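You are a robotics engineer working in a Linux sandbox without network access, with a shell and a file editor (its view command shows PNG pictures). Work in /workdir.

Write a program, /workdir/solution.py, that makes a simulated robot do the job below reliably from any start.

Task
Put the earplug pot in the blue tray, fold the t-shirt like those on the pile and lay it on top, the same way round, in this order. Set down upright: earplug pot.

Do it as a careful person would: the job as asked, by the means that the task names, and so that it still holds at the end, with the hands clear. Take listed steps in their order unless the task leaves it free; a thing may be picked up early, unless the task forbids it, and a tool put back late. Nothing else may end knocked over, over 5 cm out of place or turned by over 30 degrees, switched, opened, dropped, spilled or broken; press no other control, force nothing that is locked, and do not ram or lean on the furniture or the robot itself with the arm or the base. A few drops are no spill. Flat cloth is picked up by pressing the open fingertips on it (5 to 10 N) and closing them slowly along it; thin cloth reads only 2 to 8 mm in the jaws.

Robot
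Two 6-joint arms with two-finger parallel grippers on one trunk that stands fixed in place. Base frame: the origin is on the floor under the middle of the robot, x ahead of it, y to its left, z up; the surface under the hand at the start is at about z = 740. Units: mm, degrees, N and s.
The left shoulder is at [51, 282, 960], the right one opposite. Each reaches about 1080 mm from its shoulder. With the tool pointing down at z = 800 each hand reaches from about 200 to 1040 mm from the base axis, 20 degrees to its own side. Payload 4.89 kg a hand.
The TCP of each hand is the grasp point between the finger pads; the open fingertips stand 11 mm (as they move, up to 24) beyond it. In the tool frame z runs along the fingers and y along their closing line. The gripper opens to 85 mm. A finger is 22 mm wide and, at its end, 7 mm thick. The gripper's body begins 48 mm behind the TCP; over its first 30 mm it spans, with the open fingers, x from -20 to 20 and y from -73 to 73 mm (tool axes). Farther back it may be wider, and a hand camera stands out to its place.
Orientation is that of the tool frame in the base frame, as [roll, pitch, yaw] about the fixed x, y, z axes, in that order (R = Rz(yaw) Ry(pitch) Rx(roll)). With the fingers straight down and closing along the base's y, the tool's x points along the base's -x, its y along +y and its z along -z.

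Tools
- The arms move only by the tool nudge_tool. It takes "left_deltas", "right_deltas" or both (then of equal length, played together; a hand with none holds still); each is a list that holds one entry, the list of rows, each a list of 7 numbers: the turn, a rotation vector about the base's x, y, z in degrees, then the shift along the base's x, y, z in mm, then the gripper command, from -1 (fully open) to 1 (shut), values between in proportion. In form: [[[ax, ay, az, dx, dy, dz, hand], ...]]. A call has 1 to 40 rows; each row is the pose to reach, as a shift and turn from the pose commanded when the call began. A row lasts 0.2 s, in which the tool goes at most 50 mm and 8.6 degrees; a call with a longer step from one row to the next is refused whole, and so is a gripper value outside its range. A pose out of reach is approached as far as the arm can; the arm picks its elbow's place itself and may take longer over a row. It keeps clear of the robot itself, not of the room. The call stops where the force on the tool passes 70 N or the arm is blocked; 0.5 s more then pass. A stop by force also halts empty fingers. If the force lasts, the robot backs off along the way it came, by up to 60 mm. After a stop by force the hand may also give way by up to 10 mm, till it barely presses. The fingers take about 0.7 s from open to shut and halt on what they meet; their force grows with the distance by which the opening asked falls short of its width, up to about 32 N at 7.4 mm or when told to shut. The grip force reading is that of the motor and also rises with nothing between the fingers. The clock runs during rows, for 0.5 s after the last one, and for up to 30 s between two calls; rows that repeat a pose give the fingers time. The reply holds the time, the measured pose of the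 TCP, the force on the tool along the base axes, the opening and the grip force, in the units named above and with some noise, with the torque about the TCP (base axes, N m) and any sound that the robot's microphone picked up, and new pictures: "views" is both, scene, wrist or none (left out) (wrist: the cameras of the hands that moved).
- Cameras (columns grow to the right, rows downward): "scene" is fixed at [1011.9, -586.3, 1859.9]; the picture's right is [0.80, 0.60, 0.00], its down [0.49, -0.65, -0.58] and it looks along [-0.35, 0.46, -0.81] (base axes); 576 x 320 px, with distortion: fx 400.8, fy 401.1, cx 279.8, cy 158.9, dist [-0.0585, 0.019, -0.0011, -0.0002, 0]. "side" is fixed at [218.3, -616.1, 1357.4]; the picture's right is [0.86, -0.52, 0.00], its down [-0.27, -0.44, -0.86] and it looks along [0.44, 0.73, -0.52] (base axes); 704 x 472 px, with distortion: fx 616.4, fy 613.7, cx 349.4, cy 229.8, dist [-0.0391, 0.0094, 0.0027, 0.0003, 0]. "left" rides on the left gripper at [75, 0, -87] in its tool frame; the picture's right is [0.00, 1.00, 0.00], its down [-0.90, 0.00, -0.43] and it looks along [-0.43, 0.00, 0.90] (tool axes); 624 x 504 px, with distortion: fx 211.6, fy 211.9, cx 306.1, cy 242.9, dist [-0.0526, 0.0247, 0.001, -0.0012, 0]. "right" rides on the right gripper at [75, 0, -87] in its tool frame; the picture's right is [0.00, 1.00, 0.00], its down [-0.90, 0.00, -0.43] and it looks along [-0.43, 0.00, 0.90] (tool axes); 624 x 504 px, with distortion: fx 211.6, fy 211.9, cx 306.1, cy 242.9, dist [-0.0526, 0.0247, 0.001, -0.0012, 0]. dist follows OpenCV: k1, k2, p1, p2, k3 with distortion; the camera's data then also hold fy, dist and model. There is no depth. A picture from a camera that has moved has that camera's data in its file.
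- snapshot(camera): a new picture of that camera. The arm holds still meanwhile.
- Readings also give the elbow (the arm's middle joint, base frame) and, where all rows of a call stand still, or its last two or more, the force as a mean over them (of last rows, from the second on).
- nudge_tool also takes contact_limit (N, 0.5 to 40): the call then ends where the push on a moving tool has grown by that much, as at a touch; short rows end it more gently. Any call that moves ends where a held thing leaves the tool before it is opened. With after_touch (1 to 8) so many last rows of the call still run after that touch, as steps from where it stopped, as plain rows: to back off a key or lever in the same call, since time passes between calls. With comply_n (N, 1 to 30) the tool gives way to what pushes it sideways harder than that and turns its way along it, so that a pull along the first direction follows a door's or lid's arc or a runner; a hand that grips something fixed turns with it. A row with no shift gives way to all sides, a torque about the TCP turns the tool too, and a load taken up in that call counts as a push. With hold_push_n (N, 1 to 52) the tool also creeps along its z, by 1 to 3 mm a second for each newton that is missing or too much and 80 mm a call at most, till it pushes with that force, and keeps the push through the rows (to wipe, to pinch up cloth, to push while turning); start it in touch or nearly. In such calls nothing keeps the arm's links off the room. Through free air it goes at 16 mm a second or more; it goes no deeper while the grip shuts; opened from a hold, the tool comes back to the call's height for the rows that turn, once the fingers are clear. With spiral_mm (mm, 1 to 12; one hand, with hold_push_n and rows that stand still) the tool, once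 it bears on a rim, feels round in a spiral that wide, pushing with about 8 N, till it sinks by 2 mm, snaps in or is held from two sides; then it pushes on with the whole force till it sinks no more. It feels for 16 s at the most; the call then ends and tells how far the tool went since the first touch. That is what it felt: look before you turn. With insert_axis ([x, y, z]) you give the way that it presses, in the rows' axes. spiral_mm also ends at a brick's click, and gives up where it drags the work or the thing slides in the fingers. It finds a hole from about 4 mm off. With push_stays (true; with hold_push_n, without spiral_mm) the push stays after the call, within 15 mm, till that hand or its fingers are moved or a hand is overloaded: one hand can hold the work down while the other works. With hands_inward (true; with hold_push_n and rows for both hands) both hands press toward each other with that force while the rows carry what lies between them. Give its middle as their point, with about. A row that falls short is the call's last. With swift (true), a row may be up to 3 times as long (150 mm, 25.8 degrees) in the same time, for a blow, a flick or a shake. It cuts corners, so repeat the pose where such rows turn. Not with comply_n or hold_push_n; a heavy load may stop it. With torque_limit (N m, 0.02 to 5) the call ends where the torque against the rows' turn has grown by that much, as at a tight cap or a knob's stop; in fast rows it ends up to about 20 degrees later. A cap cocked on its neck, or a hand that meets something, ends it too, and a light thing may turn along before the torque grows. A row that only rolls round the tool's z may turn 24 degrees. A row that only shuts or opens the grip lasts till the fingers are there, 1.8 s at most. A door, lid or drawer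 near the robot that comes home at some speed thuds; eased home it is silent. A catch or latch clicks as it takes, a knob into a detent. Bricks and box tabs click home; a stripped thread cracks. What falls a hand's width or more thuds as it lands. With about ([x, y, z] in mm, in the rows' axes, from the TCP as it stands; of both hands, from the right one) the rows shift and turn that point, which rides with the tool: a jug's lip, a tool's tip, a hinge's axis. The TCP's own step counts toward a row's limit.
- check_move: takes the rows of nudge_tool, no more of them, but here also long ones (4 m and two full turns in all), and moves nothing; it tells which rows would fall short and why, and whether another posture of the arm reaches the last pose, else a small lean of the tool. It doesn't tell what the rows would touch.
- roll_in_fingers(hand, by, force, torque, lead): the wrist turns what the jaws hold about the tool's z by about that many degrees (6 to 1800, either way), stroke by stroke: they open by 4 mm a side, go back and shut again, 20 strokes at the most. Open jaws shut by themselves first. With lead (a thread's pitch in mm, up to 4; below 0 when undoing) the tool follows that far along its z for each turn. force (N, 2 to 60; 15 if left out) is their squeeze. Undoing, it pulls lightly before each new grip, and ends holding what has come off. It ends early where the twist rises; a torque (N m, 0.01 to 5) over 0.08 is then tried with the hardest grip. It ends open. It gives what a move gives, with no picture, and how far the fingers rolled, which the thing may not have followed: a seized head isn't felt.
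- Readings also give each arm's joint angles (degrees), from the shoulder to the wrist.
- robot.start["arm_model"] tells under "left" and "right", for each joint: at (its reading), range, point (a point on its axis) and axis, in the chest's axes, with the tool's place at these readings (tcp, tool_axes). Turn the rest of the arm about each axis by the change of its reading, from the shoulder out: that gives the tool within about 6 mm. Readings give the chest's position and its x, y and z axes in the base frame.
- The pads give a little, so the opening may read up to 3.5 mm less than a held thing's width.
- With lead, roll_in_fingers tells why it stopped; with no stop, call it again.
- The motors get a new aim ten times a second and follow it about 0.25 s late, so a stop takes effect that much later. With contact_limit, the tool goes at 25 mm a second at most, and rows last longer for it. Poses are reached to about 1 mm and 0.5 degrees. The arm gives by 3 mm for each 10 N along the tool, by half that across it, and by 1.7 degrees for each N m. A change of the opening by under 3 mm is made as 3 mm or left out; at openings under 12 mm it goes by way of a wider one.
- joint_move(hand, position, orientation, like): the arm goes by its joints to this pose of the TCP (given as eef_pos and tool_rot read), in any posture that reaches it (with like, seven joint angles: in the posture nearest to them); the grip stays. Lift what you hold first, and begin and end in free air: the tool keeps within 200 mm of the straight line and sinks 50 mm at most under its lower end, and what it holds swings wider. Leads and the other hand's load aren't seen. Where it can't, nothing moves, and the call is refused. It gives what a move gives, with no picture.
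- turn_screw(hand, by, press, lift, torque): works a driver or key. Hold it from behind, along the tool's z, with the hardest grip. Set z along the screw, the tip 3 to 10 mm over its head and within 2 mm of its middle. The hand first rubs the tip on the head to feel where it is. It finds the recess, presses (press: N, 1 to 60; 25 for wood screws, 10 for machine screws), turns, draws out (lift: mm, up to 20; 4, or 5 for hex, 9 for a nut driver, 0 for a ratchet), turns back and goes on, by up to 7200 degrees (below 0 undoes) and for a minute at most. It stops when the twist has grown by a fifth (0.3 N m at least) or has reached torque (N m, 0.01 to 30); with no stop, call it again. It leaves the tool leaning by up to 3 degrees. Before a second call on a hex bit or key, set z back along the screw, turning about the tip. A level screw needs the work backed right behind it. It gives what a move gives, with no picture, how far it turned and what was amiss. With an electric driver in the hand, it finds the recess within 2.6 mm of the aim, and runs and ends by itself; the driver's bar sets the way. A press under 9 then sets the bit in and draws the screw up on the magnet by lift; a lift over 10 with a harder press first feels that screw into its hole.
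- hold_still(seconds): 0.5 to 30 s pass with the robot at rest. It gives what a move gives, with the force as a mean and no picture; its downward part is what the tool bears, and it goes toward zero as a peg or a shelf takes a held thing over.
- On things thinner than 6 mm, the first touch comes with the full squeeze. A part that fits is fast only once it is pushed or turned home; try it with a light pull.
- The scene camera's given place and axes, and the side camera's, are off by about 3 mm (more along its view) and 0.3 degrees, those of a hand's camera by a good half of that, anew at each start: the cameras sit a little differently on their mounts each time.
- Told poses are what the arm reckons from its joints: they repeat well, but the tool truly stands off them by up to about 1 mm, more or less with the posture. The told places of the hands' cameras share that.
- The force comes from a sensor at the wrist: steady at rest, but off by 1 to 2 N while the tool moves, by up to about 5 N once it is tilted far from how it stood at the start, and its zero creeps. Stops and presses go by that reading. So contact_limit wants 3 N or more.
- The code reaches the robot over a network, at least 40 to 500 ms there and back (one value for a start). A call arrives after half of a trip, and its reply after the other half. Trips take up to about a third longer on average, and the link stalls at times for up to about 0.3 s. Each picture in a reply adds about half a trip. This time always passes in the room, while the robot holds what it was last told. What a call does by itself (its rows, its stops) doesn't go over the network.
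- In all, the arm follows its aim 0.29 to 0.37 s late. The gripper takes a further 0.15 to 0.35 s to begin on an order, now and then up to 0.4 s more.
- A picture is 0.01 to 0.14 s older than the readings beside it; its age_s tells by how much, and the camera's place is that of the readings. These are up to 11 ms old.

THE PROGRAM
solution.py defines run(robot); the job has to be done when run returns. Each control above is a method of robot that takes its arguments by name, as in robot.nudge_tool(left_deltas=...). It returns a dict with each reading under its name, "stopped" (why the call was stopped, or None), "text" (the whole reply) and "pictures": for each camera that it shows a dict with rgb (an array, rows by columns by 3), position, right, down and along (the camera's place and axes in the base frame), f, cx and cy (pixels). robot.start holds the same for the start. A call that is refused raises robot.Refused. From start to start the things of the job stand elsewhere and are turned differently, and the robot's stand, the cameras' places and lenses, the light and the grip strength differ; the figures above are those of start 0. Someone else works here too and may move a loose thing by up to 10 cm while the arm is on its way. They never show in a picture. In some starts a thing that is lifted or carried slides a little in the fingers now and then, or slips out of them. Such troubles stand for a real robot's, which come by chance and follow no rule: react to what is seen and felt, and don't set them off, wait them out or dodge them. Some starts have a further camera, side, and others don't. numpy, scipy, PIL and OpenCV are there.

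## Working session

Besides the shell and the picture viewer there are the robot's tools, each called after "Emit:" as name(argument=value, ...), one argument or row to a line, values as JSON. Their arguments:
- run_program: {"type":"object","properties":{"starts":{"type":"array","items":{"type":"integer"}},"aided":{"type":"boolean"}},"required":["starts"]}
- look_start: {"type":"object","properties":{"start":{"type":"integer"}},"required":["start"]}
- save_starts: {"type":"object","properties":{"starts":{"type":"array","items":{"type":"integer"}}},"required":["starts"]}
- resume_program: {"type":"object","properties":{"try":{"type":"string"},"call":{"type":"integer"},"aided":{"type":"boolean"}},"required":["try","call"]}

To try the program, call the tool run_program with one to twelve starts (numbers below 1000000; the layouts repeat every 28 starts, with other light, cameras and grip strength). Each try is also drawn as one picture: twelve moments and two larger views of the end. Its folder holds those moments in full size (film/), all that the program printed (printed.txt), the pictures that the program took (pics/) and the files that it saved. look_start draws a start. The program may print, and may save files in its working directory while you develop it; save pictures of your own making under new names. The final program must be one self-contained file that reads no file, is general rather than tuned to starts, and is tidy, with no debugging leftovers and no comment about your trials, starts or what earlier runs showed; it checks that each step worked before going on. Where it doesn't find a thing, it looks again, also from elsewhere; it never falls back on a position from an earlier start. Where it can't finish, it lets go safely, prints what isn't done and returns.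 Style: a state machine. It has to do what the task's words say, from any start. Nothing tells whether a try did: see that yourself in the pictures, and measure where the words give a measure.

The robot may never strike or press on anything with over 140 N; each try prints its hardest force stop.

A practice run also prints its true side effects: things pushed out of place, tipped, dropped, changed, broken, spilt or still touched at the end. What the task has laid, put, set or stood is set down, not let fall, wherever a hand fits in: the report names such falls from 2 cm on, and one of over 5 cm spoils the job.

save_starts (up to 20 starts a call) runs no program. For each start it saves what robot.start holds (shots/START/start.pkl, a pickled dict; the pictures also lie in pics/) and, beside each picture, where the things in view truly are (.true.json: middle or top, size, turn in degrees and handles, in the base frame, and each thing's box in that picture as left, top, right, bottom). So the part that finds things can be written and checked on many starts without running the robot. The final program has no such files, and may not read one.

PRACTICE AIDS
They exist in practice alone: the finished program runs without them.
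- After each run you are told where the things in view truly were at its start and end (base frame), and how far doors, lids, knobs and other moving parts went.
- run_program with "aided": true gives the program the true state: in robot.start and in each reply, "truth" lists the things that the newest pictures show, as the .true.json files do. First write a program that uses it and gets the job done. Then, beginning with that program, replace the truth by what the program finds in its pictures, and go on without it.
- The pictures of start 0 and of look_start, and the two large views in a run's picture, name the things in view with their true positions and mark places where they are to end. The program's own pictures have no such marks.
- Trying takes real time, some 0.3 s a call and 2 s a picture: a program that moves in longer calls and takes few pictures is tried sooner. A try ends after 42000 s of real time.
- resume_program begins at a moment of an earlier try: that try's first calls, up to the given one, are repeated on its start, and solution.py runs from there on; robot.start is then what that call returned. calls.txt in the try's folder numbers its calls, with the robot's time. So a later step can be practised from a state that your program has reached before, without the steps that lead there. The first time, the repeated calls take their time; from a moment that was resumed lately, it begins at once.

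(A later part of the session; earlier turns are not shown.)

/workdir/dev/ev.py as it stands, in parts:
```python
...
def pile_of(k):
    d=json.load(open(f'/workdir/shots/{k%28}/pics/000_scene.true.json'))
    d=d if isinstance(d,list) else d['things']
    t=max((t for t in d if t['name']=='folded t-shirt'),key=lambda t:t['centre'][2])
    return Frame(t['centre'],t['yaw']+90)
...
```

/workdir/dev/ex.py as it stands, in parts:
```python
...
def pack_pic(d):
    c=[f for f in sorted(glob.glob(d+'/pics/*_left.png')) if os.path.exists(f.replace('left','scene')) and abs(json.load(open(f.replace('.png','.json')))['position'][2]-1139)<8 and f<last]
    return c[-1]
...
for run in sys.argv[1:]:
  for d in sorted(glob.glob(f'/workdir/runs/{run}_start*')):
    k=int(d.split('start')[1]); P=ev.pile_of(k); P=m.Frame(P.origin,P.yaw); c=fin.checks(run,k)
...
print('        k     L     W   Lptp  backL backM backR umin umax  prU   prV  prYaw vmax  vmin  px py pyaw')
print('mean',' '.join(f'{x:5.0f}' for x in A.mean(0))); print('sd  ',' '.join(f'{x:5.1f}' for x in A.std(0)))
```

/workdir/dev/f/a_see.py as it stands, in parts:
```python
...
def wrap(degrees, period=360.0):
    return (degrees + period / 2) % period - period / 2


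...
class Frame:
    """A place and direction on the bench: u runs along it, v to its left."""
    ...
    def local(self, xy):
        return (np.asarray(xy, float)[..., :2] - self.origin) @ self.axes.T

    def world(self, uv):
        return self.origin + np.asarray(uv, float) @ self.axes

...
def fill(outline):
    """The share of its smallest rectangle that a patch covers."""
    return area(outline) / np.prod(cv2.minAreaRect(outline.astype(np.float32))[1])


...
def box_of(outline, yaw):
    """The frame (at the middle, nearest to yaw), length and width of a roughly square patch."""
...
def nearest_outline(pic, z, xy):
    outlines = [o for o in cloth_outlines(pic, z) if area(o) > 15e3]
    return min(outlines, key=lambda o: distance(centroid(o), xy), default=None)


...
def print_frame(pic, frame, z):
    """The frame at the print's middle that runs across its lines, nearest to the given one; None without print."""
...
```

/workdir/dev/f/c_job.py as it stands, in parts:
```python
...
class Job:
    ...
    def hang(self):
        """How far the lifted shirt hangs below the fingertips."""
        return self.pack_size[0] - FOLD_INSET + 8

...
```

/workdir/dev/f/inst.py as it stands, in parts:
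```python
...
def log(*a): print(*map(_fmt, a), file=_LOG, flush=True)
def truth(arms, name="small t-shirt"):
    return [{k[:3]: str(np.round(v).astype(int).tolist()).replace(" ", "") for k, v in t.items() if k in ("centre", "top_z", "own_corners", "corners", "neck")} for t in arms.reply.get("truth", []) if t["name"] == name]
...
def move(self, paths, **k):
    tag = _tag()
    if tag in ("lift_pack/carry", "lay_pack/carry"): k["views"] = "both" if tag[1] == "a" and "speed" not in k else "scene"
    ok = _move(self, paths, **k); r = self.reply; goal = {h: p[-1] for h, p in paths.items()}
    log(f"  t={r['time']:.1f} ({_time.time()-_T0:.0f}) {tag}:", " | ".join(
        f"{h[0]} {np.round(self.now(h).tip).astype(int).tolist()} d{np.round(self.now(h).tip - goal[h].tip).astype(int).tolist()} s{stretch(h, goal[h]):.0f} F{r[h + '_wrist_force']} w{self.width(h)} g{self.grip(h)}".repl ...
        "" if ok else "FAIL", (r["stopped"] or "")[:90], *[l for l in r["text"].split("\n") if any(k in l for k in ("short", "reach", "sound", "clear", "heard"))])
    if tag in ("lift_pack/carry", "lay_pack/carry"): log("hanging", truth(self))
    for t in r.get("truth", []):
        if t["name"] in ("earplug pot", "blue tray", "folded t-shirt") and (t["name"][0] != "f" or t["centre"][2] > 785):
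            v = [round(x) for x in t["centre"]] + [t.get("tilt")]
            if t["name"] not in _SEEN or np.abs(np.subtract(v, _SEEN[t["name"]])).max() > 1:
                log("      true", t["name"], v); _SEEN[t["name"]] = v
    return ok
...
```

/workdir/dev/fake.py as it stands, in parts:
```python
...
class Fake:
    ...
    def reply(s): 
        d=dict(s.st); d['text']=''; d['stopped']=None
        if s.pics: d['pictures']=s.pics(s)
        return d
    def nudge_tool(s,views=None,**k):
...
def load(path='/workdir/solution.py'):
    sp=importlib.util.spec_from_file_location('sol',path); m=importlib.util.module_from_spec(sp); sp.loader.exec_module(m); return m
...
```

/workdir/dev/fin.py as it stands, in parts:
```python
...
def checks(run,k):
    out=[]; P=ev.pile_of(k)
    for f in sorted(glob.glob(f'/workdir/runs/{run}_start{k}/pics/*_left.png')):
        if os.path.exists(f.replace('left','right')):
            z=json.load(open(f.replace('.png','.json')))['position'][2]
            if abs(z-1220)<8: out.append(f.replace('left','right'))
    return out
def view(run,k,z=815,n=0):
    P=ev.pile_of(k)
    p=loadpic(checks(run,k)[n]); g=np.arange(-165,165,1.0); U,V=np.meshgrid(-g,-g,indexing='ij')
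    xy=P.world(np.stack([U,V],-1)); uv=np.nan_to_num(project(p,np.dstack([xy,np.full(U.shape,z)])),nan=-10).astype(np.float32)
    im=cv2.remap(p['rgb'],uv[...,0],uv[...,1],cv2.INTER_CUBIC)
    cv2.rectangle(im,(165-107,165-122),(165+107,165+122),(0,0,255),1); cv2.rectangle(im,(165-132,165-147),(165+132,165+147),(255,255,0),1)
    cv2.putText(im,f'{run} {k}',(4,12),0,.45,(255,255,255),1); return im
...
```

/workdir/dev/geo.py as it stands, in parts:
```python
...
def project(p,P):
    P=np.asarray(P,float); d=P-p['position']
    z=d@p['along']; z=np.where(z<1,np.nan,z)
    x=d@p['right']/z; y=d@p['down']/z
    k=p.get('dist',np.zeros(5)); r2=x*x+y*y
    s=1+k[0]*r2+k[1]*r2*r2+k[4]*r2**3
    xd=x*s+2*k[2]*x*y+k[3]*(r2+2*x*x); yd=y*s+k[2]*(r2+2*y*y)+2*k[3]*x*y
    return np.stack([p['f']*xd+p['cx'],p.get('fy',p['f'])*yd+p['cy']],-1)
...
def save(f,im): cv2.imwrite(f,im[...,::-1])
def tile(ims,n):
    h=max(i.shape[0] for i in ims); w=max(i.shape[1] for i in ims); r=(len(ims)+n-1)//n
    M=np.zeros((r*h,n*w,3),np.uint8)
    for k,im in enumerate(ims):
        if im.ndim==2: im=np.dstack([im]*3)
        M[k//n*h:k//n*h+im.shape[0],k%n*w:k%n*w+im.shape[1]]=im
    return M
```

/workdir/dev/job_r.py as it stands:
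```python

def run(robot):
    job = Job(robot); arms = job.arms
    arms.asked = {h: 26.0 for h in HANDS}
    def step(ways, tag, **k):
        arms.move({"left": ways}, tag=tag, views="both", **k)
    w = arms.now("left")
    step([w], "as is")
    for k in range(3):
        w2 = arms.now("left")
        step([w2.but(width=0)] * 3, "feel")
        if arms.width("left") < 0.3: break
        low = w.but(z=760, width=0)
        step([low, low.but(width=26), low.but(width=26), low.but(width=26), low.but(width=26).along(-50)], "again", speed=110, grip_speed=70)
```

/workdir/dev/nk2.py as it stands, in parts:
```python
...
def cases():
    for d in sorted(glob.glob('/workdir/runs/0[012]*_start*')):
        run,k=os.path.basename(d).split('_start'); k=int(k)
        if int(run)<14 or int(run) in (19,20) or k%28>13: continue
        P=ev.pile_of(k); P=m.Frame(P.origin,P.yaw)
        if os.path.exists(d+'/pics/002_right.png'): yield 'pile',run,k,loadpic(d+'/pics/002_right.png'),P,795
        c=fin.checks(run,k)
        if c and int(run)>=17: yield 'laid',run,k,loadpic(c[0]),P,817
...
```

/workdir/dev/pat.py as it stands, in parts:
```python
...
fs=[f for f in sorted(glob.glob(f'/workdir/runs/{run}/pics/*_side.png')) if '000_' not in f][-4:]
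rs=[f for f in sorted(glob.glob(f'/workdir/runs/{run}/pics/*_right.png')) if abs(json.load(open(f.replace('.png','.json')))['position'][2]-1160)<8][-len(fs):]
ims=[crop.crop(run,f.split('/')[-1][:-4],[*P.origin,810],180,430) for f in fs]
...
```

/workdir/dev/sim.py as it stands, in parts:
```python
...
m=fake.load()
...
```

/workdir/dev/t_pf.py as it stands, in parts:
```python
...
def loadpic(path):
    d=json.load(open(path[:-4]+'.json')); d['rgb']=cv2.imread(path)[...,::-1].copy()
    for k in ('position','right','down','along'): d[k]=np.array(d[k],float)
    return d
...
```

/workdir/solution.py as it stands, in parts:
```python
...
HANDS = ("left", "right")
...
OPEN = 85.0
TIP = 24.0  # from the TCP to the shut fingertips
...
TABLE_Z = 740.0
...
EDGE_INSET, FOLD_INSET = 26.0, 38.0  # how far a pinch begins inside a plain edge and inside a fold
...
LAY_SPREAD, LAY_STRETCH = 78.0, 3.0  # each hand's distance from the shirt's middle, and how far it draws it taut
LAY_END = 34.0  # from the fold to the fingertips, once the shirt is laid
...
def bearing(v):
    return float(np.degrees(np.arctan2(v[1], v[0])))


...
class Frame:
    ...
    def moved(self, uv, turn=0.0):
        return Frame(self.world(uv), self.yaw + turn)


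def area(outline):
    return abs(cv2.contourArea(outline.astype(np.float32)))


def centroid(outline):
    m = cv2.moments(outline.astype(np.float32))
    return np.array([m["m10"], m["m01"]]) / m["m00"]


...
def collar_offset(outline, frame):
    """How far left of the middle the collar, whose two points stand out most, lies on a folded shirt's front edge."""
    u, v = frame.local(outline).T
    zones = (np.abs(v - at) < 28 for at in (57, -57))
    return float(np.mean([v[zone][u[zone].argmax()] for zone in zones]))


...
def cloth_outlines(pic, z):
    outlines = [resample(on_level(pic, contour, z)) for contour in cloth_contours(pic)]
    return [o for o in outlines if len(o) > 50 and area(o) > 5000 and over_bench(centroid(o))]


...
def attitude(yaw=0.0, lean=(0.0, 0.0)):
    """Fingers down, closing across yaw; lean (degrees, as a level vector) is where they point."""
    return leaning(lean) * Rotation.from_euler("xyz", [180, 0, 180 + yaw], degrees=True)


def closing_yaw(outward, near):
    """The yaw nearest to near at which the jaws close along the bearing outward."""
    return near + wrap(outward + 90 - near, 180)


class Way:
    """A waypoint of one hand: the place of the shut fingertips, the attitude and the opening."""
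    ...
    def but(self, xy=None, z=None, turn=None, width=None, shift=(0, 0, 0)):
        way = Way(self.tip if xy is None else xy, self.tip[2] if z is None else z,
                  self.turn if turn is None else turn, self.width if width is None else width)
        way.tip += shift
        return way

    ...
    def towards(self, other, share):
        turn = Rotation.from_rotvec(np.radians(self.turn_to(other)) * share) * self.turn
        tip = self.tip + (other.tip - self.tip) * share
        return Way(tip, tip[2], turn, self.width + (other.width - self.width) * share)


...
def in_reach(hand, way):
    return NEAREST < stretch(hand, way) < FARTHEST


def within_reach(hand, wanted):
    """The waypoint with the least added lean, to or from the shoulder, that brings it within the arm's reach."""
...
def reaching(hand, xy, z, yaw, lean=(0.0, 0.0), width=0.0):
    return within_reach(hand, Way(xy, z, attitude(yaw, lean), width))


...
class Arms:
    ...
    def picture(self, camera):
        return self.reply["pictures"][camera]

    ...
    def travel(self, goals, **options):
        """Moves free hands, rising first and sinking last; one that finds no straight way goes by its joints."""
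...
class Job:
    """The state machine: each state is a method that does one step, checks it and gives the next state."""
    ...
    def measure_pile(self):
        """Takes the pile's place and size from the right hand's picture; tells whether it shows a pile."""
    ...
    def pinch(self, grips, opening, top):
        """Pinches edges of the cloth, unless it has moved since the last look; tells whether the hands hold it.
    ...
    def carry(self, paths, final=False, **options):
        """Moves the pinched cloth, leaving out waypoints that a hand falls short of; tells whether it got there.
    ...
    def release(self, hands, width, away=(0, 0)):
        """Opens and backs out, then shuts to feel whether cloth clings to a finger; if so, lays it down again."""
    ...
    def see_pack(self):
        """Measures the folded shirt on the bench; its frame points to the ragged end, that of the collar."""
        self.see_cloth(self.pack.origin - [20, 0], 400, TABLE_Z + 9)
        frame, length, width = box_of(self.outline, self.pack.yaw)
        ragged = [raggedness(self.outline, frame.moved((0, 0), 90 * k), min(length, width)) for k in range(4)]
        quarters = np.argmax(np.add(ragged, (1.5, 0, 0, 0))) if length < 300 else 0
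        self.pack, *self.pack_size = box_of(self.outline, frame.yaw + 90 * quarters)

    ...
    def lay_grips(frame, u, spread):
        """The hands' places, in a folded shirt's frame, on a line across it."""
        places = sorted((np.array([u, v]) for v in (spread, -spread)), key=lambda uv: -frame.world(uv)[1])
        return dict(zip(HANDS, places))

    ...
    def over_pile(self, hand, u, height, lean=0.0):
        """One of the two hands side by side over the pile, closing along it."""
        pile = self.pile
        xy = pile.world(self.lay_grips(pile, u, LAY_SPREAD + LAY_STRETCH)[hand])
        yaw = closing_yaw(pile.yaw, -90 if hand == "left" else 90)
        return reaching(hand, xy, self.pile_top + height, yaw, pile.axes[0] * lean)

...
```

```bash
cd /workdir/dev; cat > ex2.py <<'E'
from nk2 import *
import json
def pile3(k):
    d=json.load(open(f'/workdir/shots/{k%28}/pics/000_scene.true.json'))['things']
    return sorted((t for t in d if t['name']=='folded t-shirt'),key=lambda t:-t['centre'][2])
E=np.load('ex.npy'); A=[]; i=0
for run in sys.argv[1:]:
  for d in sorted(glob.glob(f'/workdir/runs/{run}_start*')):
    k=int(d.split('start')[1]); P=ev.pile_of(k); P=m.Frame(P.origin,P.yaw); c=fin.checks(run,k)
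    if not c: continue
    fs=[f for f in sorted(glob.glob(d+'/pics/*_right.png')) if os.path.exists(f.replace('right','left')) and abs(json.load(open(f.replace('right.png','left.json')))['position'][2]-1139)<8 and abs(json.load(open(f.replace('.png','.json')))['position'][2]-1160)<5]
    p=loadpic(fs[-1]); o=m.nearest_outline(p,786,P.origin); fr,L,W=m.box_of(o,P.yaw); pf=m.print_frame(p,fr,798)
    T=pile3(k); mean=P.local(np.mean([t['centre'] for t in T],0))
    q=loadpic(c[0]); oo=m.nearest_outline(q,816,P.origin); u,v=P.local(oo).T
    z=u<-85; fv=(v[z].max()+v[z].min())/2; fw=np.ptp(v[z]); z=(u>40)&(u<100); sv=(v[z].max()+v[z].min())/2; sw=np.ptp(v[z])
    row=(k,*P.local(fr.origin),m.wrap(fr.yaw-P.yaw),L,W,*P.local(pf.origin),m.wrap(pf.yaw-P.yaw),*mean,len(T),fv,fw,sv,sw,E[i][10-0],E[i][5]); i+=1
    A.append(row); print(run,' '.join(f'{x:5.1f}' for x in row))
A=np.array(A); np.save('ex2.npy',A)
print('      k   boxU  boxV boxYaw  L     W    prU   prV  prYaw meanU meanV  n   foldV foldW shV  shW  laidYaw backM')
print('mean',' '.join(f'{x:5.1f}' for x in A.mean(0))); print('sd  ',' '.join(f'{x:5.1f}' for x in A.std(0)))
print(np.corrcoef(A[:,[1,2,7,10,12,14,17]].T).round(2))
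E
python ex2.py 022 023 024
```

```text
022 112.0   1.4  -1.7   1.3 236.2 208.2  -7.1   9.8  -0.7   3.5   4.7   3.0  -5.7 212.3  -9.1 231.6  -7.7 -122.9
022 114.0   1.2  -4.6   1.2 234.9 207.3  -7.1   6.5  -0.5   1.3   1.0   3.0  -5.9 200.9  -7.2 237.8  -6.1 -120.0
022 115.0   0.8  -1.0   1.0 235.1 207.1  -7.7  10.6  -0.8   3.6   3.4   3.0   1.0 196.7   5.5 220.9   7.1 -122.2
022 117.0   9.9   5.0   0.9 253.4 199.1  -1.8   9.8  13.3   2.4   2.3   3.0  -3.7 196.3  -0.2 219.8   4.1 -118.6
022 118.0  -0.3  -3.1   1.7 236.0 207.9  -8.9   7.9   0.0   3.4   4.1   3.0  -3.2 202.5  -0.7 223.1   2.9 -123.3
022 119.0   2.1  -2.4   1.1 234.4 206.5  -6.5   8.2  -0.5   0.7   0.0   3.0  -6.7 205.1 -11.3 223.0  -8.6 -114.0
022 121.0   1.0  -3.9   1.2 235.9 208.1  -7.2   8.1  -0.2   0.9  -2.2   3.0  -6.2 199.0  -8.1 235.6   0.3 -125.3
022 123.0   0.8   0.8   1.1 233.1 205.7  -7.3  11.4  -0.5   2.0   1.3   3.0   5.1 202.7   7.3 232.3  16.9 -120.4
022 125.0  -5.0  -4.4   1.0 234.7 207.0 -12.8   7.1  -0.6   0.7   0.0   3.0  -5.3 200.1  -2.9 231.1   0.4 -128.6
022  29.0  -4.9   0.4   0.8 236.9 209.0 -12.9  12.1  -0.8   1.0   1.0   3.0   4.1 221.0  11.7 228.1  15.0 -129.5
022  32.0  -1.9  -4.3   0.8 234.9 207.2 -10.0   6.8  -0.4   0.7   0.0   3.0  -4.1 200.2  -4.7 228.7  -7.3 -122.6
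022  38.0   0.1  -0.7   0.8 233.1 205.5  -8.0  10.4  -0.6   1.7  -2.7   3.0  -0.1 194.7  -2.9 232.3  -5.3 -120.1
023  56.0  -3.3  -6.7   1.1 236.0 208.1 -11.6   4.3  -0.8   3.5   4.7   3.0 -10.2 199.9  -7.8 225.9  -8.8 -131.9
023  58.0  -0.4  -2.7   1.1 234.1 206.2  -8.6   8.3  -0.8   1.3   1.0   3.0  -3.1 199.9   6.3 218.0   0.7 -120.4
023  62.0  -5.1  -1.8   1.4 236.3 208.4 -13.3   9.8  -0.3   3.4   4.1   3.0  -2.9 197.7  -6.2 225.6   2.4 -137.0
023  65.0  -3.1  -0.8   0.9 233.7 205.9 -11.1  10.3  -0.6   0.9  -2.2   3.0   0.8 206.3  -5.2 223.2   2.2 -126.0
023  66.0  -3.3  -3.8   0.2 235.9 208.0 -11.6   7.4  -1.0   1.7  -2.7   3.0   0.8 198.9 -10.5 223.7   0.4 -129.7
023  67.0  -1.9  -2.7   0.9 235.4 207.3 -10.5   7.6  -0.9   2.0   1.3   3.0  -4.6 189.6  -6.3 212.0  -4.7 -122.8
023  84.0   0.2  -0.4   1.3 235.2 207.4  -8.3  11.7  -0.8   3.5   4.7   3.0  -1.2 190.1   3.1 217.9   3.5 -112.7
023  86.0  -3.4  -2.4   0.9 235.8 207.6 -12.1   8.8  -0.8   1.3   1.0   3.0  -0.2 193.4  -1.9 218.9   4.0 -129.9
023  90.0  -1.3  -0.7   1.7 236.1 207.9  -9.8  10.5  -0.2   3.4   4.1   3.0   0.7 198.6  -2.3 222.5   0.9 -121.2
023  93.0  -3.2  -2.5   0.8 236.6 208.4 -11.6   8.4  -0.6   0.9  -2.2   3.0  -2.7 197.3   2.7 212.2   0.0 -129.7
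023  94.0  -2.8  -2.2   0.4 236.6 208.4 -11.0   9.2  -0.9   1.7  -2.7   3.0  -5.4 188.2  -7.1 221.6  -4.9 -131.2
023  95.0  -2.1  -4.1   1.1 233.7 206.0 -10.4   6.6  -0.5   2.0   1.3   3.0  -9.5 185.5 -10.4 209.5  -5.5 -123.4
024  14.0  -2.8  -1.6   0.9 235.8 207.8 -11.0   9.5  -1.0   3.0   2.4   3.0  -0.4 197.5   3.1 227.8   5.0 -127.6
024  15.0  -1.6  -3.6   0.4 237.4 209.1  -9.9   7.3  -1.2   1.0   0.0   3.0  -6.5 206.7 -12.5 228.2  -2.4 -133.3
024  16.0  -3.7  -2.1   1.6 236.3 208.0 -12.2   8.5  -0.2   3.8   4.0   3.0  -5.5 196.6 -13.5 223.6  -9.1 -122.3
024  17.0  -2.9  -3.0   0.5 236.2 208.3 -11.1   7.7  -0.7   1.3   0.7   3.0  -4.9 203.8  -6.1 227.6  -5.9 -137.6
024  18.0  -2.4  -3.4   1.3 236.5 208.1 -10.8   7.3  -0.6   3.3   3.7   3.0  -8.4 197.6  -8.4 219.0 -10.6 -122.7
024  19.0  -3.4   1.9   0.9 237.4 208.6 -11.8  12.5  -0.9   3.7   4.0   3.0   4.5 190.1  -2.7 221.1   6.3 -129.4
024  20.0  -0.7  -1.5   1.4 233.0 205.0  -9.0   8.8  -0.2   1.0   1.4   3.0  -5.2 186.9  -7.3 208.7  -5.7 -116.4
024  21.0  -3.4  -2.8   1.2 236.8 208.6 -11.6   9.3  -0.6   3.9   3.1   3.0  -2.5 196.1  -1.2 230.4   1.2 -136.0
024  22.0  -3.2  -0.9   0.4 234.6 206.3 -11.1  11.2  -1.0   1.0   1.1   3.0  -0.5 197.5  -8.4 212.8   1.8 -127.0
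024  23.0  -1.7  -5.2   1.8 236.9 210.7 -10.3   6.4   0.3   2.7   1.9   3.0  -5.2 201.3   1.1 237.9  -0.6 -136.5
      k   boxU  boxV boxYaw  L     W    prU   prV  prYaw meanU meanV  n   foldV foldW shV  shW  laidYaw backM
mean  66.6  -1.5  -2.1   1.0 236.0 207.3  -9.9   8.8  -0.2   2.1   1.4   3.0  -3.0 198.6  -3.7 223.9  -0.5 -125.7
sd    40.0   2.8   2.1   0.4   3.3   1.8   2.3   1.8   2.4   1.1   2.3   0.0   3.7   7.0   6.0   7.5   6.3   6.3
[[ 1.    0.44  0.08  0.05 -0.1   0.07  0.6 ]
 [ 0.44  1.    0.84  0.13  0.63  0.39  0.33]
 [ 0.08  0.84  1.    0.12  0.8   0.47  0.2 ]
 [ 0.05  0.13  0.12  1.   -0.05  0.11  0.09]
 [-0.1   0.63  0.8  -0.05  1.    0.62  0.01]
 [ 0.07  0.39  0.47  0.11  0.62  1.    0.04]
 [ 0.6   0.33  0.2   0.09  0.01  0.04  1.  ]]
```

```bash
cd /workdir/dev; ls -la --time-style=full-iso job*.py | awk '{print $5,$6,substr($7,1,5),$9}'; for f in job_a.py job_b.py job_p.py job_r.py; do echo "=== $f"; grep -n "^def \|^    def \|^# " $f | head -40; done; ls ../runs | sed 's/_start.*//' | uniq -c | tr '\n' ' '
```

```text
19228 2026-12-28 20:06 job.py
1760 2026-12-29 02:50 job_0.py
11475 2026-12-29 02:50 job_a.py
7608 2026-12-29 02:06 job_a_v1.py
22302 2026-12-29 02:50 job_b.py
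17929 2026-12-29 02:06 job_b_v1.py
19228 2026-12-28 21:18 job_old.py
1247 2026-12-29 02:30 job_p.py
555 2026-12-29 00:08 job_r.py
2020 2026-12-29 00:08 job_r1.py
=== job_a.py
8:    def __init__(self, robot):
14:    def eye_over(self, hand, xy, height):
17:    def travel(self, goals, **options):
32:    def look(self, xy, height, tag):
38:    def search(self):
45:    def measure_pile(self):
60:    def survey(self):
78:    def seek_pot(self):
91:    def in_tray(self, xy):
94:    def pot_is_placed(self):
97:    def room(self, points):
101:    def standing_grip(self, xy, foot, width):
112:    def free_place(self):
122:    def pot_ways(self):
141:    def aim_at_pot(self):
158:    def grip_pot(self):
171:    def holds_pot(self):
174:    def carrying_height(self, xy):
178:    def right_pot(self):
185:    def carry_pot(self):
202:    def set_pot(self):
208:    def leave_pot(self):
=== job_b.py
1:    def pinch(self, grips, opening, top):
20:    def holds_cloth(self, hands):
23:    def carry(self, paths, final=False, **options):
39:    def release(self, hands, width, away=(0, 0)):
55:    def see_cloth(self, xy, height, z, tag):
70:    def view_shirt(self):
83:    def pulled(self):
104:    def side_grips(self):
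118:    def fold_side(self):
144:    def check_side(self):
161:    def fold_half(self):
194:    def see_pack(self, tag):
203:    def check_half(self):
210:    def lay_grips(self, pack, edge):
215:    def turn_round(self):
244:    def lift_pack(self):
256:    def hang_up(self, grips, floor):
267:    def lay_pack(self):
297:    def check_pile(self):
321:    def lift_again(self):
326:    def dev_views(self):
340:    def tip_over(self):
358:    def let_go(self):
368:def run(robot):
=== job_p.py
1:    def view_shirt(self):
4:    def tip_over(self):
23:def run(robot):
=== job_r.py
2:def run(robot):
5:    def step(ways, tag, **k):
      1 002       2 003       1 004       1 005       6 006      12 007      12 008       1 009       1 010       1 011       8 014       6 015      12 016      12 017      12 018       1 019       1 020      10 021      12 022      12 023      10 024 
```

```bash
cd /workdir/dev; cat > ex3.py <<'E'
from nk2 import *
E=np.load('ex.npy'); F=np.load('ex2.npy'); ok=E[:,0]!=117
L=E[ok,1]; back=E[ok,5]-(F[ok,1]+1.5); print('back vs L',np.polyfit(L-251,back,1),'sd',back.std(),'resid',(back-np.polyval(np.polyfit(L,back,1),L)).std())
pu=E[ok,9]-(F[ok,1]+1.5); print('print vs L',np.polyfit(L-251,pu,1),pu.std())
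print('shW vs W',np.polyfit(E[ok,2]-195,F[ok,15],1),'foldW vs W',np.polyfit(E[ok,2]-195,F[ok,13],1))
for run in ['022','023','024']:
  out=[]
  for d in sorted(glob.glob(f'/workdir/runs/{run}_start*')):
    k=int(d.split('start')[1]); P=ev.pile_of(k); P=m.Frame(P.origin,P.yaw); c=fin.checks(run,k)
    o=m.nearest_outline(loadpic(c[0]),816,P.origin); o0=m.nearest_outline(loadpic(d+'/pics/002_right.png'),790,P.origin)
    out.append((k,round(m.fill(o),3),round(m.fill(o0),3)))
  print(run,out)
E
python ex3.py
python - <<'E'
import sys; sys.path.insert(0,'/workdir/dev')
from nk2 import *
ims=[]
for k in (14,17,20,23):
    P=ev.pile_of(k); p=loadpic(f'/workdir/runs/024_start{k}/pics/002_right.png')
    g=np.arange(-165,165,1.0); U,V=np.meshgrid(-g,-g,indexing='ij')
    xy=P.world(np.stack([U,V],-1)); uv=np.nan_to_num(project(p,np.dstack([xy,np.full(U.shape,795)])),nan=-10).astype(np.float32)
    im=cv2.remap(p['rgb'],uv[...,0],uv[...,1],cv2.INTER_CUBIC)
    cv2.rectangle(im,(165-107,165-122),(165+107,165+122),(0,0,255),1); ims.append(im)
ims+=[fin.view('024',k) for k in (14,17,20,23)]
save('/workdir/dev/o.png',tile(ims,4))
E
```

```text
back vs L [  -0.86462342 -125.31335618] sd 5.195306595490944 resid 3.7669023473360443
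print vs L [ 0.01949275 14.49086736] 4.95922949201807
shW vs W [  0.6088063  223.83255938] foldW vs W [  0.89102956 198.3509405 ]
022 [(112, np.float64(0.894), np.float64(0.918)), (114, np.float64(0.871), np.float64(0.918)), (115, np.float64(0.9), np.float64(0.916)), (117, np.float64(0.889), np.float64(0.916)), (118, np.float64(0.912), np.float64(0.915)), (119, np.float64(0.904), np.float64(0.915)), (121, np.float64(0.872), np.float64(0.916)), (123, np.float64(0.866), np.float64(0.914)), (125, np.float64(0.876), np.float64(0.915)), (29, np.float64(0.918), np.float64(0.915)), (32, np.float64(0.888), np.float64(0.917)), (38, np.float64(0.855), np.float64(0.916))]
023 [(56, np.float64(0.893), np.float64(0.917)), (58, np.float64(0.904), np.float64(0.917)), (62, np.float64(0.881), np.float64(0.917)), (65, np.float64(0.897), np.float64(0.917)), (66, np.float64(0.887), np.float64(0.916)), (67, np.float64(0.903), np.float64(0.915)), (84, np.float64(0.893), np.float64(0.916)), (86, np.float64(0.892), np.float64(0.916)), (90, np.float64(0.891), np.float64(0.916)), (93, np.float64(0.916), np.float64(0.914)), (94, np.float64(0.851), np.float64(0.916)), (95, np.float64(0.9), np.float64(0.918))]
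024 [(14, np.float64(0.886), np.float64(0.915)), (15, np.float64(0.896), np.float64(0.915)), (16, np.float64(0.899), np.float64(0.916)), (17, np.float64(0.884), np.float64(0.915)), (18, np.float64(0.904), np.float64(0.915)), (19, np.float64(0.873), np.float64(0.913)), (20, np.float64(0.908), np.float64(0.917)), (21, np.float64(0.873), np.float64(0.912)), (22, np.float64(0.918), np.float64(0.917)), (23, np.float64(0.863), np.float64(0.918))]
```

View /workdir/dev/o.png

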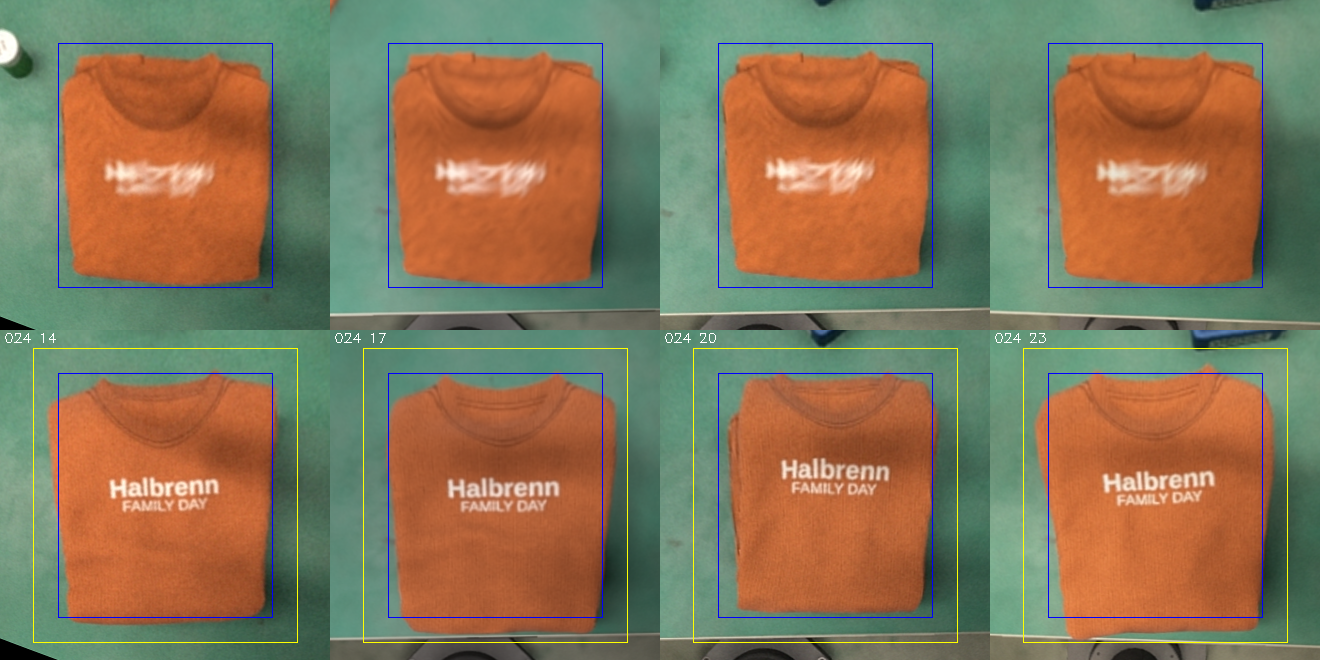

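```bash
cd /workdir/dev; cat f/inst.py; cat f/mk.py; cat hs.py
```

```text
# ---- development instrumentation (not part of the final file) ----
import time as _time, sys as _sys, traceback as _tb, functools as _ft
_T0 = _time.time(); _LOG = open("log.txt", "w"); _SEEN = {}; VAR = {}
def _fmt(a):
    if isinstance(a, (float, np.floating)): return f"{a:.2f}" if abs(a) < 2 else f"{a:.1f}"
    if isinstance(a, np.ndarray): return str(np.round(a, 2 if a.size and np.abs(a).max() < 2 else 1).tolist())
    if isinstance(a, (list, tuple)): return "(" + ", ".join(map(_fmt, a)) + ")"
    if isinstance(a, dict): return "{" + ", ".join(f"{k}: {_fmt(v)}" for k, v in a.items()) + "}"
    if isinstance(a, Frame): return _fmt(a.origin) + " " + _fmt(a.yaw)
    return str(a)
def log(*a): print(*map(_fmt, a), file=_LOG, flush=True)
def truth(arms, name="small t-shirt"):
    return [{k[:3]: str(np.round(v).astype(int).tolist()).replace(" ", "") for k, v in t.items() if k in ("centre", "top_z", "own_corners", "corners", "neck")} for t in arms.reply.get("truth", []) if t["name"] == name]
def _tag():
    f, names = _sys._getframe(2), []
    while f:
        if f.f_code.co_name not in ("new", "run", "move", "travel", "<module>") and "self" in f.f_locals and isinstance(f.f_locals["self"], Job): names.append(f.f_code.co_name)
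        f = f.f_back
    return "/".join(names[:2][::-1])
_move = Arms.move
def move(self, paths, **k):
    tag = _tag()
    if tag in ("lift_pack/carry", "lay_pack/carry"): k["views"] = "both" if tag[1] == "a" and "speed" not in k else "scene"
    ok = _move(self, paths, **k); r = self.reply; goal = {h: p[-1] for h, p in paths.items()}
    log(f"  t={r['time']:.1f} ({_time.time()-_T0:.0f}) {tag}:", " | ".join(
        f"{h[0]} {np.round(self.now(h).tip).astype(int).tolist()} d{np.round(self.now(h).tip - goal[h].tip).astype(int).tolist()} s{stretch(h, goal[h]):.0f} F{r[h + '_wrist_force']} w{self.width(h)} g{self.grip(h)}".replace(", ", ",") for h in goal),
        "" if ok else "FAIL", (r["stopped"] or "")[:90], *[l for l in r["text"].split("\n") if any(k in l for k in ("short", "reach", "sound", "clear", "heard"))])
    if tag in ("lift_pack/carry", "lay_pack/carry"): log("hanging", truth(self))
    for t in r.get("truth", []):
        if t["name"] in ("earplug pot", "blue tray", "folded t-shirt") and (t["name"][0] != "f" or t["centre"][2] > 785):
            v = [round(x) for x in t["centre"]] + [t.get("tilt")]
            if t["name"] not in _SEEN or np.abs(np.subtract(v, _SEEN[t["name"]])).max() > 1:
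                log("      true", t["name"], v); _SEEN[t["name"]] = v
    return ok
Arms.move = move
def _hook(cls, name, after=None, state=False):
    old = getattr(cls, name)
    @_ft.wraps(old)
    def new(self, *a, **k):
        if state: log("==", name)
        try: r = old(self, *a, **k)
        except Exception:
            log(_tb.format_exc()); raise
        if after: after(self, r)
        return r
    setattr(cls, name, new)
def _edges(j):
    u, v = j.shirt.frame.local(j.outline).T
    return {s: [np.median(s * v[(s * v > 60) & (np.abs(u - at) < 25)]) for at in (45, 200, 360)] for s in (-1, 1)}
def _final(j, r):
    pic, pile, top = j.arms.picture("right"), j.pile, j.pile_top
    uv = pile.local(nearest_outline(pic, top + 12, pile.origin)); p = print_frame(pic, pile, top + 18)
    log("final", np.array([-uv.min(0), uv.max(0)]) - np.add(j.pile_size, 8) / 2, pile.local(p.origin), wrap(p.yaw - pile.yaw), j.done[LAY], truth(j.arms))
    log("full", [t for t in j.arms.reply.get("truth", []) if t["name"] == "small t-shirt"])
    with suppress(Exception): j.arms.robot.snapshot(camera="side")
_after = dict(seek_pot=lambda j, r: log("found", j.pot.xy, j.pot.lying, j.tray),
              aim_at_pot=lambda j, r: log("pot", j.pot and (j.pot.xy, j.pot.lying), "lean", j.pot_lean),
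              view_shirt=lambda j, r: log("shirt", j.shirt.frame, j.shirt.half_width, j.shirt.length, j.shirt.asymmetry, "bench", j.bench_from, "pull to", j.pull_to),
              check_side=lambda j, r: log("side", j.side if r.__name__ != "fold_side" else -1, j.shirt.frame, _edges(j), truth(j.arms)),
              check_half=lambda j, r: log("folded", j.done[FOLD]), check_pile=_final)
for _n in "survey seek_pot aim_at_pot grip_pot right_pot carry_pot set_pot leave_pot view_shirt fold_side check_side fold_half check_half turn_round lift_pack lay_pack pat_pack check_pile let_go".split():
    _hook(Job, _n, _after.get(_n), True)
_hook(Job, "measure_pile", lambda j, r: log("pile", j.pile, j.pile_size, j.pile_top, r))
_hook(Job, "see_pack", lambda j, r: log("pack", j.pack, j.pack_size, fill(j.outline), truth(j.arms)))
_hook(Arms, "by_joints", lambda a, r: log("joints"))
_run = run
def run(robot):
    key = np.array([robot.start["left_eef_pos"][0], robot.start["right_eef_pos"][1], robot.start["pictures"]["scene"]["f"]])
    VAR.update(next((v for k, v in _TABLE.items() if np.abs(key - k).max() <= .5), {})); globals().update(VAR); log("variant", VAR)
    _run(robot)
# mk.py final | mk.py dev "{start: {CONST: value}}"
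import sys,pickle,os
d=os.path.dirname(os.path.abspath(__file__))
s=''.join(open(f'{d}/{f}').read() for f in ('a_see.py','b_move.py','c_job.py'))
long=[i+1 for i,l in enumerate(s.split('\n')) if len(l)>120]
if long: print('long lines',long)
if sys.argv[1]=='dev':
    rows={}
    for k,v in (eval(sys.argv[2]) if len(sys.argv)>2 else {}).items():
        st=pickle.load(open(f'/workdir/shots/{k}/start.pkl','rb'))
        rows[(round(float(st['left_eef_pos'][0]),1),round(float(st['right_eef_pos'][1]),1),round(float(st['pictures']['scene']['f']),1))]=v
    s+=open(f'{d}/inst.py').read()+f'_TABLE = {rows!r}\n'
    if os.path.exists(f'{d}/extra.py'): s+=open(f'{d}/extra.py').read()
open('/workdir/solution.py','w').write(s)
import sys,numpy as np,re,ev
run=sys.argv[1]; A=[]
for k in map(int,sys.argv[2:]):
    L=open(f'/workdir/runs/{run}_start{k}/log.txt').read().split('\n'); P=ev.pile_of(k)
    H=[l for l in L if l.startswith('hanging')]; f=next(l for l in L if l.startswith('final')); pk=[l for l in L if l.startswith('pack')][-1]
    own=[ev.arr(l,'own') for l in [pk]+H+[f]]
    hem=[np.linalg.norm((o[0]-o[1])[:2]) for o in own]
    t=[float(re.search(r't=(\S+)',l).group(1)) for l in L if 'lift_pack/' in l or 'lay_pack/carry' in l]
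    print(k,'hem gap',np.round(hem).astype(int).tolist(),'t',np.diff(t).round(1).tolist()[1:]); A.append(hem)
if len({len(a) for a in A})==1: print(np.mean(A,0).round())
```

```bash
cd /workdir/dev; cat > op.py <<'E'
# separation of the hem corners and of the cuffs: bench, each hang, final; shoulder corners' distance at the end
import sys,re,glob,numpy as np,ev
def sep(l,ax):
    o=ev.arr(l,'own').astype(float); return abs((o[0,:2]-o[1,:2])@ax),abs((o[2,:2]-o[3,:2])@ax)
A=[]
for run in sys.argv[1:]:
  for d in sorted(glob.glob(f'/workdir/runs/{run}_start*')):
    k=int(d.split('start')[1]); P=ev.pile_of(k); L=open(d+'/log.txt').read().split('\n'); ax=P.axes[1]
    pack=[l for l in L if l.startswith('pack')][-1]; hang=[l for l in L if l.startswith('hanging')]; fin=[l for l in L if l.startswith('final') and 'cor' in l]
    if not fin or len(hang)<3: continue
    S=np.array([sep(l,ax) for l in [pack]+hang[-3:]+fin[-1:]])
    e=eval(re.findall(r'\nside 1 .*?(\{-1[^}]*\})','\n'.join(L))[-1])
    c=P.local(ev.arr(fin[-1],'cor')); fr=c[c[:,0]>0]; bk=c[c[:,0]<0]
    row=[k,e[-1][0]+e[1][0],e[-1][2]+e[1][2],*S[:,0],*S[:,1],np.ptp(fr[:,1]),np.ptp(bk[:,1])]; A.append(row)
    print(run,' '.join(f'{x:4.0f}' for x in row), L[0][:60])
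print('       k hemW shW | hem sep: bench h1 h2 laid final | cuff sep: bench h1 h2 laid final | frontW backW')
print('mean',' '.join(f'{x:4.0f}' for x in np.mean(A,0))); print('sd  ',' '.join(f'{x:4.0f}' for x in np.std(A,0)))
E
python op.py 022 023
```

```text
022  112  204  211   69   99  121  128  129   83   88   69   48   49  219  201 variant {}
022  114  197  202   79  103  132  161  161  105   94   73   61   61  227  189 variant {}
022  115  196  201   44   89  100  118  117   38   46   51   41   41  210  189 variant {}
022  118  198  203   64   84   99  117  117   85   89   89   73   73  220  194 variant {}
022  119  194  201   58   78   99  112  112   94  103   84   81   81  220  199 variant {}
022  121  194  203   35   67   96  118  119   67   70   54   48   48  229  189 variant {}
022  123  198  202   67   94  121  133  132   86   81   61   51   51  213  192 variant {}
022  125  199  198   79   90  109  127  127   86   91   73   67   67  227  190 variant {}
022   29  205  211   68  118  143  158  160   72   71   68   60   60  218  208 variant {tip: (here, 90)}
022   32  197  207   97   81  106  108  109   86   84   65   50   50  220  191 variant {tip: (tray, 90)}
022   38  197  196   44   99  123  133  135   73   91   76   74   74  208  181 variant {tip: (tray, 30)}
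023   56  191  201   41   80  103  105  105  109  103   82   77   77  218  190 variant {HANG_SLACK: 10.5}
023   58  197  198   50   93  111  118  119   70   76   71   62   63  201  189 variant {HANG_SLACK: 10.5}
023   62  195  196   62   81  102  133  133   64   78   62   35   35  210  178 variant {HANG_SLACK: 10.5}
023   65  190  198   62   65   92  103  104  107  109   85   78   78  219  197 variant {HANG_SLACK: 10.5}
023   66  189  197   47   72   83   95   94   84   89   79   75   75  215  185 variant {HANG_SLACK: 10.5}
023   67  189  193   50   66   83   86   86   81   92   86   79   79  198  179 variant {HANG_SLACK: 10.5}
023   84  181  188   79   87  107  108  108   81   86   88   85   85  189  178 variant {HANG_SLACK: 14}
023   86  184  192   84   81  108  107  107  119  116   92   87   86  210  179 variant {HANG_SLACK: 14}
023   90  184  194   40   74   99  112  114  115  116   97   93   93  209  187 variant {HANG_SLACK: 14}
023   93  180  196   95   57   67   80   80   88  103   99   74   74  201  180 variant {HANG_SLACK: 14}
023   94  185  186   52   67   87  120  122   85   94   82   76   77  195  178 variant {HANG_SLACK: 14}
023   95  182  186   30   59   84   88   88   82  101   87   92   92  197  179 variant {HANG_SLACK: 14}
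       k hemW shW | hem sep: bench h1 h2 laid final | cuff sep: bench h1 h2 laid final | frontW backW
mean   85  192  198   61   82  103  116  116   85   90   77   68   68  212  188
sd     30    7    7   18   15   17   20   20   18   15   13   16   16   11    8
```

```bash
cd /workdir/dev; cp -r f f_024; cat > f/extra_lay.py <<'E'

# ---- lay experiments ----
ROWS_OVER, ROWS_DOWN, SWIFT, OLD_LAY, CREEP, RESUME = 12, 10, False, False, 0, None
_old_lift, _old_lay = Job.lift_pack, Job.lay_pack
def lift_pack(self):
    if OLD_LAY: return _old_lift(self)
    log("== lift_pack")
    self.measure_pile()
    u, v = self.pack.local(self.outline).T
    fold = np.mean([np.median(u[(u < 0) & (np.abs(v - at) < 10)]) for at in (LAY_SPREAD, -LAY_SPREAD)])
    skew = bearing((self.pack_size[0], collar_offset(self.outline, self.pack)))
    pack = self.pack.moved((fold, 0), np.clip(skew, -4, 4))
    leans = {"left": pack.axes[0] * 7, "right": pack.axes[0] * 7 + [0, 12]}
    grips, paths, self.lifts = {}, {}, {}
    for hand, uv in self.lay_grips(pack, FOLD_INSET, LAY_SPREAD).items():
        yaw = closing_yaw(pack.yaw, -90 if hand == "left" else 90)
        grips[hand] = pack.world(uv), pack.yaw + 180, yaw, leans[hand]
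        ways = [reaching(hand, pack.world(uv + [ahead, 0]), TABLE_Z + rise, yaw, leans[hand])
                for ahead, rise in ((0, 35), (25, 78), (110, self.hang + 20))]
        paths[hand], self.lifts[hand] = ways[:2], ways[2]
    if self.pinch(grips, FOLD_INSET + 12, TABLE_Z + 9) and self.carry(paths, speed=150):
        return self.lay_pack
    self.see_pack()
    return self.turn_round
def lay_pack(self):
    if OLD_LAY: return _old_lay(self)
    log("== lay_pack")
    high, low = self.hang + 28, self.hang - 15
    first, last = self.pile_size[0] / 2 + 20, LAY_END - self.pack_size[0] / 2
    while first > 0 and not all(in_reach(hand, self.over_pile(hand, first, high)) for hand in HANDS):
        first -= 4
    paths = {}
    for hand in HANDS:
        now, lifted, there = self.arms.now(hand), self.lifts[hand], self.over_pile(hand, first, high)
        up = lifted.but(z=self.pile_top + high)
        path = [now.towards(lifted, s) for s in (0.2, 0.45, 0.72, 1)]
        if CREEP: paths[hand] = path + [lifted.towards(up, .5), up]; continue
        for k in range(1, ROWS_OVER + 1):
            way = within_reach(hand, up.towards(there, (1 - np.cos(np.pi * k / ROWS_OVER)) / 2))
            path.append(way.but(z=min(way.tip[2], lifted.tip[2] + 42 * k)))
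        path += [self.over_pile(hand, first + (last - first) * t, 24 + (low - 24) * (1 - t ** 1.35), 25 * t)
                 for t in np.linspace(0, 1, ROWS_DOWN)]
        paths[hand] = path
    if CREEP:
        self.carry(paths, speed=700, spin=120, swift=True)
        for _ in range(CREEP):
            self.arms.reply = r = self.arms.robot.nudge_tool(left_deltas=[[[0] * 6 + [1]]], views="scene"); log("creep", r["time"], truth(self.arms))
        return _old_lay(self)
    if self.carry(paths, final=True, speed=700, spin=120, swift=True):
        self.release(HANDS, 40, -self.pile.axes[0] * 25)
        return self.pat_pack
    self.see_pack()
    return self.turn_round
Job.lift_pack, Job.lay_pack = lift_pack, lay_pack

def extents(job):
    """True extremes of the laid shirt in the measured pile's frame, from its box in pictures taken over two corners."""
    pile, out = job.pile, []
    for u, v in ((120, 110), (-120, -110)):
        way = Way(pile.world((u + 75, v)), job.pile_top + 260 - 87 - TIP, attitude(pile.yaw), OPEN)
        job.arms.travel({"right": way}, views="wrist"); pic = job.arms.picture("right")
        t = [t for t in job.arms.reply.get("truth", []) if t["name"] == "small t-shirt"]
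        log("corner", u, v, pile, np.array(pic["position"]), t, {k: v for k, v in pic.items() if k in ("truth",)})
_check = Job.check_pile
def check_pile(self):
    r = _check(self)
    with suppress(Exception): extents(self)
    return None if RESUME else r
Job.check_pile = check_pile
_run2 = run
def run(robot):
    if not RESUME: return _run2(robot)
    log("variant", {k: globals()[k] for k in "ROWS_OVER ROWS_DOWN OLD_LAY CREEP".split()})
    job = Job(robot); T = RESUME
    job.pile, job.pile_top, job.tray, job.pack = Frame(*T["pile"]), 800.0, Frame(*T["tray"]), Frame(*T["pack"])
    job.pile_size, job.bench_from, job.eye = [236, 208], 300, np.array([570., 378])
    job.see_pack(); state = job.lift_pack
    for _ in range(8):
        if state: state = state()
E
cat > mkr.sh <<'E'
#!/bin/bash
# mkr.sh "python assignments": dev build with the lay experiments
cp /workdir/dev/f/extra_lay.py /workdir/dev/f/extra.py; echo "$1" >> /workdir/dev/f/extra.py
python /workdir/dev/f/mk.py dev "${2:-{\}}"; rm /workdir/dev/f/extra.py; python -c "import ast;ast.parse(open('/workdir/solution.py').read())"; tail -3 /workdir/solution.py
E
chmod +x mkr.sh; sed -n 26,36p ../runs/024_start23/calls.txt; cat sim2.py | head -60
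python - <<'E'
from nk2 import *
q=loadpic('/workdir/runs/024_start23/pics/039_left.png'); print([ (m.centroid(o).round(),m.area(o)) for o in m.cloth_outlines(q,749)])
E
```

```text
26 78.7 s nudge_tool
27 83.3 s nudge_tool
28 87.2 s nudge_tool
29 92.3 s nudge_tool
30 99.2 s nudge_tool
31 102.2 s nudge_tool
32 106.8 s nudge_tool
33 110.8 s nudge_tool
34 113.6 s nudge_tool
35 118.1 s nudge_tool
36 122.7 s nudge_tool
"""Dry run of sim.py on a randomly changed layout, following the joints along every row."""
import sys,re,numpy as np
src=open('sim.py').read()
seed=int(sys.argv[2])
src=src.replace("h=np.array([(0,181)","""rng=np.random.default_rng(seed)
if seed:
    while True:
        sh=m.Frame((rng.uniform(320,505),rng.uniform(150,370)),rng.uniform(-5,5)); pl=m.Frame((rng.uniform(475,650),rng.uniform(-380,-105)),rng.uniform(-15,8))
        tr=np.array([rng.uniform(690,925),rng.uniform(-380,-95)]); po=np.array([rng.uniform(630,935),rng.uniform(-245,60)])
        hh=np.array([(0,181),(290,181),(279,217),(375,277),(450,150),(475,85),(494,60),(484,30)],float); S=sh.world(np.vstack([hh,hh[::-1]*[1,-1]])); PL=m.square(pl,244,215); TR=m.square(m.Frame(tr,0),125,125)
        if m.gap(m.resample(PL),S)>45 and m.gap(m.resample(TR),S)>45 and m.gap(m.resample(TR),PL)>15 and min(m.gap(po,S),m.gap(po,PL),m.gap(po,TR))>40 and pl.origin[0]-122>sh.origin[0]-60 and pl.origin[0]<sh.origin[0]+190: break
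    T['small t-shirt']['own_corners']=[[*sh.world((0,-181)),742],[*sh.world((0,181)),742]]
    T['folded t-shirt'].update(centre=[*pl.origin,792],yaw=pl.yaw-90); T['tray']['top']=[*tr,744]; T['earplug pot']['centre']=[*po,766]
    print(seed,'hem',sh.origin.round(),round(sh.yaw),'pile',pl.origin.round(),round(pl.yaw),end=' ')
h=np.array([(0,181)""")
src=src.replace("J=m.Job","""rob.start=dict(rob.start,pictures=pics(rob))
class Arm:
    def __init__(s,h):
        a=rob.start['arm_model'][h]; k=[0,1,3,4,5,6]; s.h=h
        s.q0=np.array(a['at'])[k]; s.q=s.q0.copy(); s.rg=np.array(a['range'])[k]; s.p=np.array(a['point'])[k]+[0,0,960]; s.ax=np.array(a['axis'])[k]; s.ax/=np.linalg.norm(s.ax,axis=1)[:,None]
        s.t=np.array(a['tcp'])+[0,0,960]; s.R=np.array(a['tool_axes']).T
    def fk(s,q):
        M,t,Jp,Ja=np.eye(3),np.zeros(3),[],[]
        for p,a,d in zip(s.p,s.ax,np.radians(q-s.q0)):
            Jp.append(M@p+t); Ja.append(M@a); r=cv2.Rodrigues(a*d)[0]; t=t+M@(p-r@p); M=M@r
        return M@s.t+t,M@s.R,np.array(Jp),np.array(Ja)
    def go(s,pos,rot):
        q=s.q.copy()
        for _ in range(25):
            p,r,Jp,Ja=s.fk(q); e=np.r_[pos-p,200*cv2.Rodrigues(rot@r.T)[0][:,0]]
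            if np.abs(e).max()<.2: break
            Jm=np.c_[np.cross(Ja,p-Jp),200*Ja].T; q=q+np.degrees(np.linalg.solve(Jm.T@Jm+25*np.eye(6),Jm.T@e))
        s.q=q; mg=np.minimum(q-s.rg[:,0],s.rg[:,1]-q); mg[4]=min(mg[4],abs(q[4])-15); mg[2]=min(q[2]-12,164-q[2])
        return np.abs(e).max(),mg
AR={h:Arm(h) for h in m.HANDS}; BAD={}
_n=rob.nudge_tool
def tracked(**k):
    f=sys._getframe(); names=[]
    while f:
        if isinstance(f.f_locals.get('self'),m.Job) and f.f_code.co_name!='new': names.append(f.f_code.co_name)
        f=f.f_back
    for h in m.HANDS:
        for r in k.get(h+'_deltas',[[]])[0]:
            e,mg=AR[h].go(np.add(rob.st[h+'_eef_pos'],r[3:6]),(R.from_rotvec(r[:3],degrees=True)*R.from_euler('xyz',rob.st[h+'_tool_rot'],degrees=True)).as_matrix())
            if e>1 or mg.min()<4: BAD[('/'.join(names[::-1]),h[0],int(mg.argmin())+1)]=(round(e),round(AR[h].q[mg.argmin()]))
    return _n(**k)
rob.nudge_tool=tracked
J=m.Job""")
src=src.replace("print('calls',rob.n,'time',round(rob.st['time']),'cpu',round(time.process_time()-t0,1))","print('   BAD',BAD) if BAD else None")
exec(src)
[(array([589., 246.]), 49620.46244015405), (array([500., -73.]), 38856.5264747696)]
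```

```bash
cd /workdir/dev; ./mkr.sh "CREEP=8; RESUME=dict(pile=((470,-53),2),tray=((716,-133),10),pack=((589,246),182))"
```

```text
    for _ in range(8):
        if state: state = state()
CREEP=8; RESUME=dict(pile=((470,-53),2),tray=((716,-133),10),pack=((589,246),182))
```

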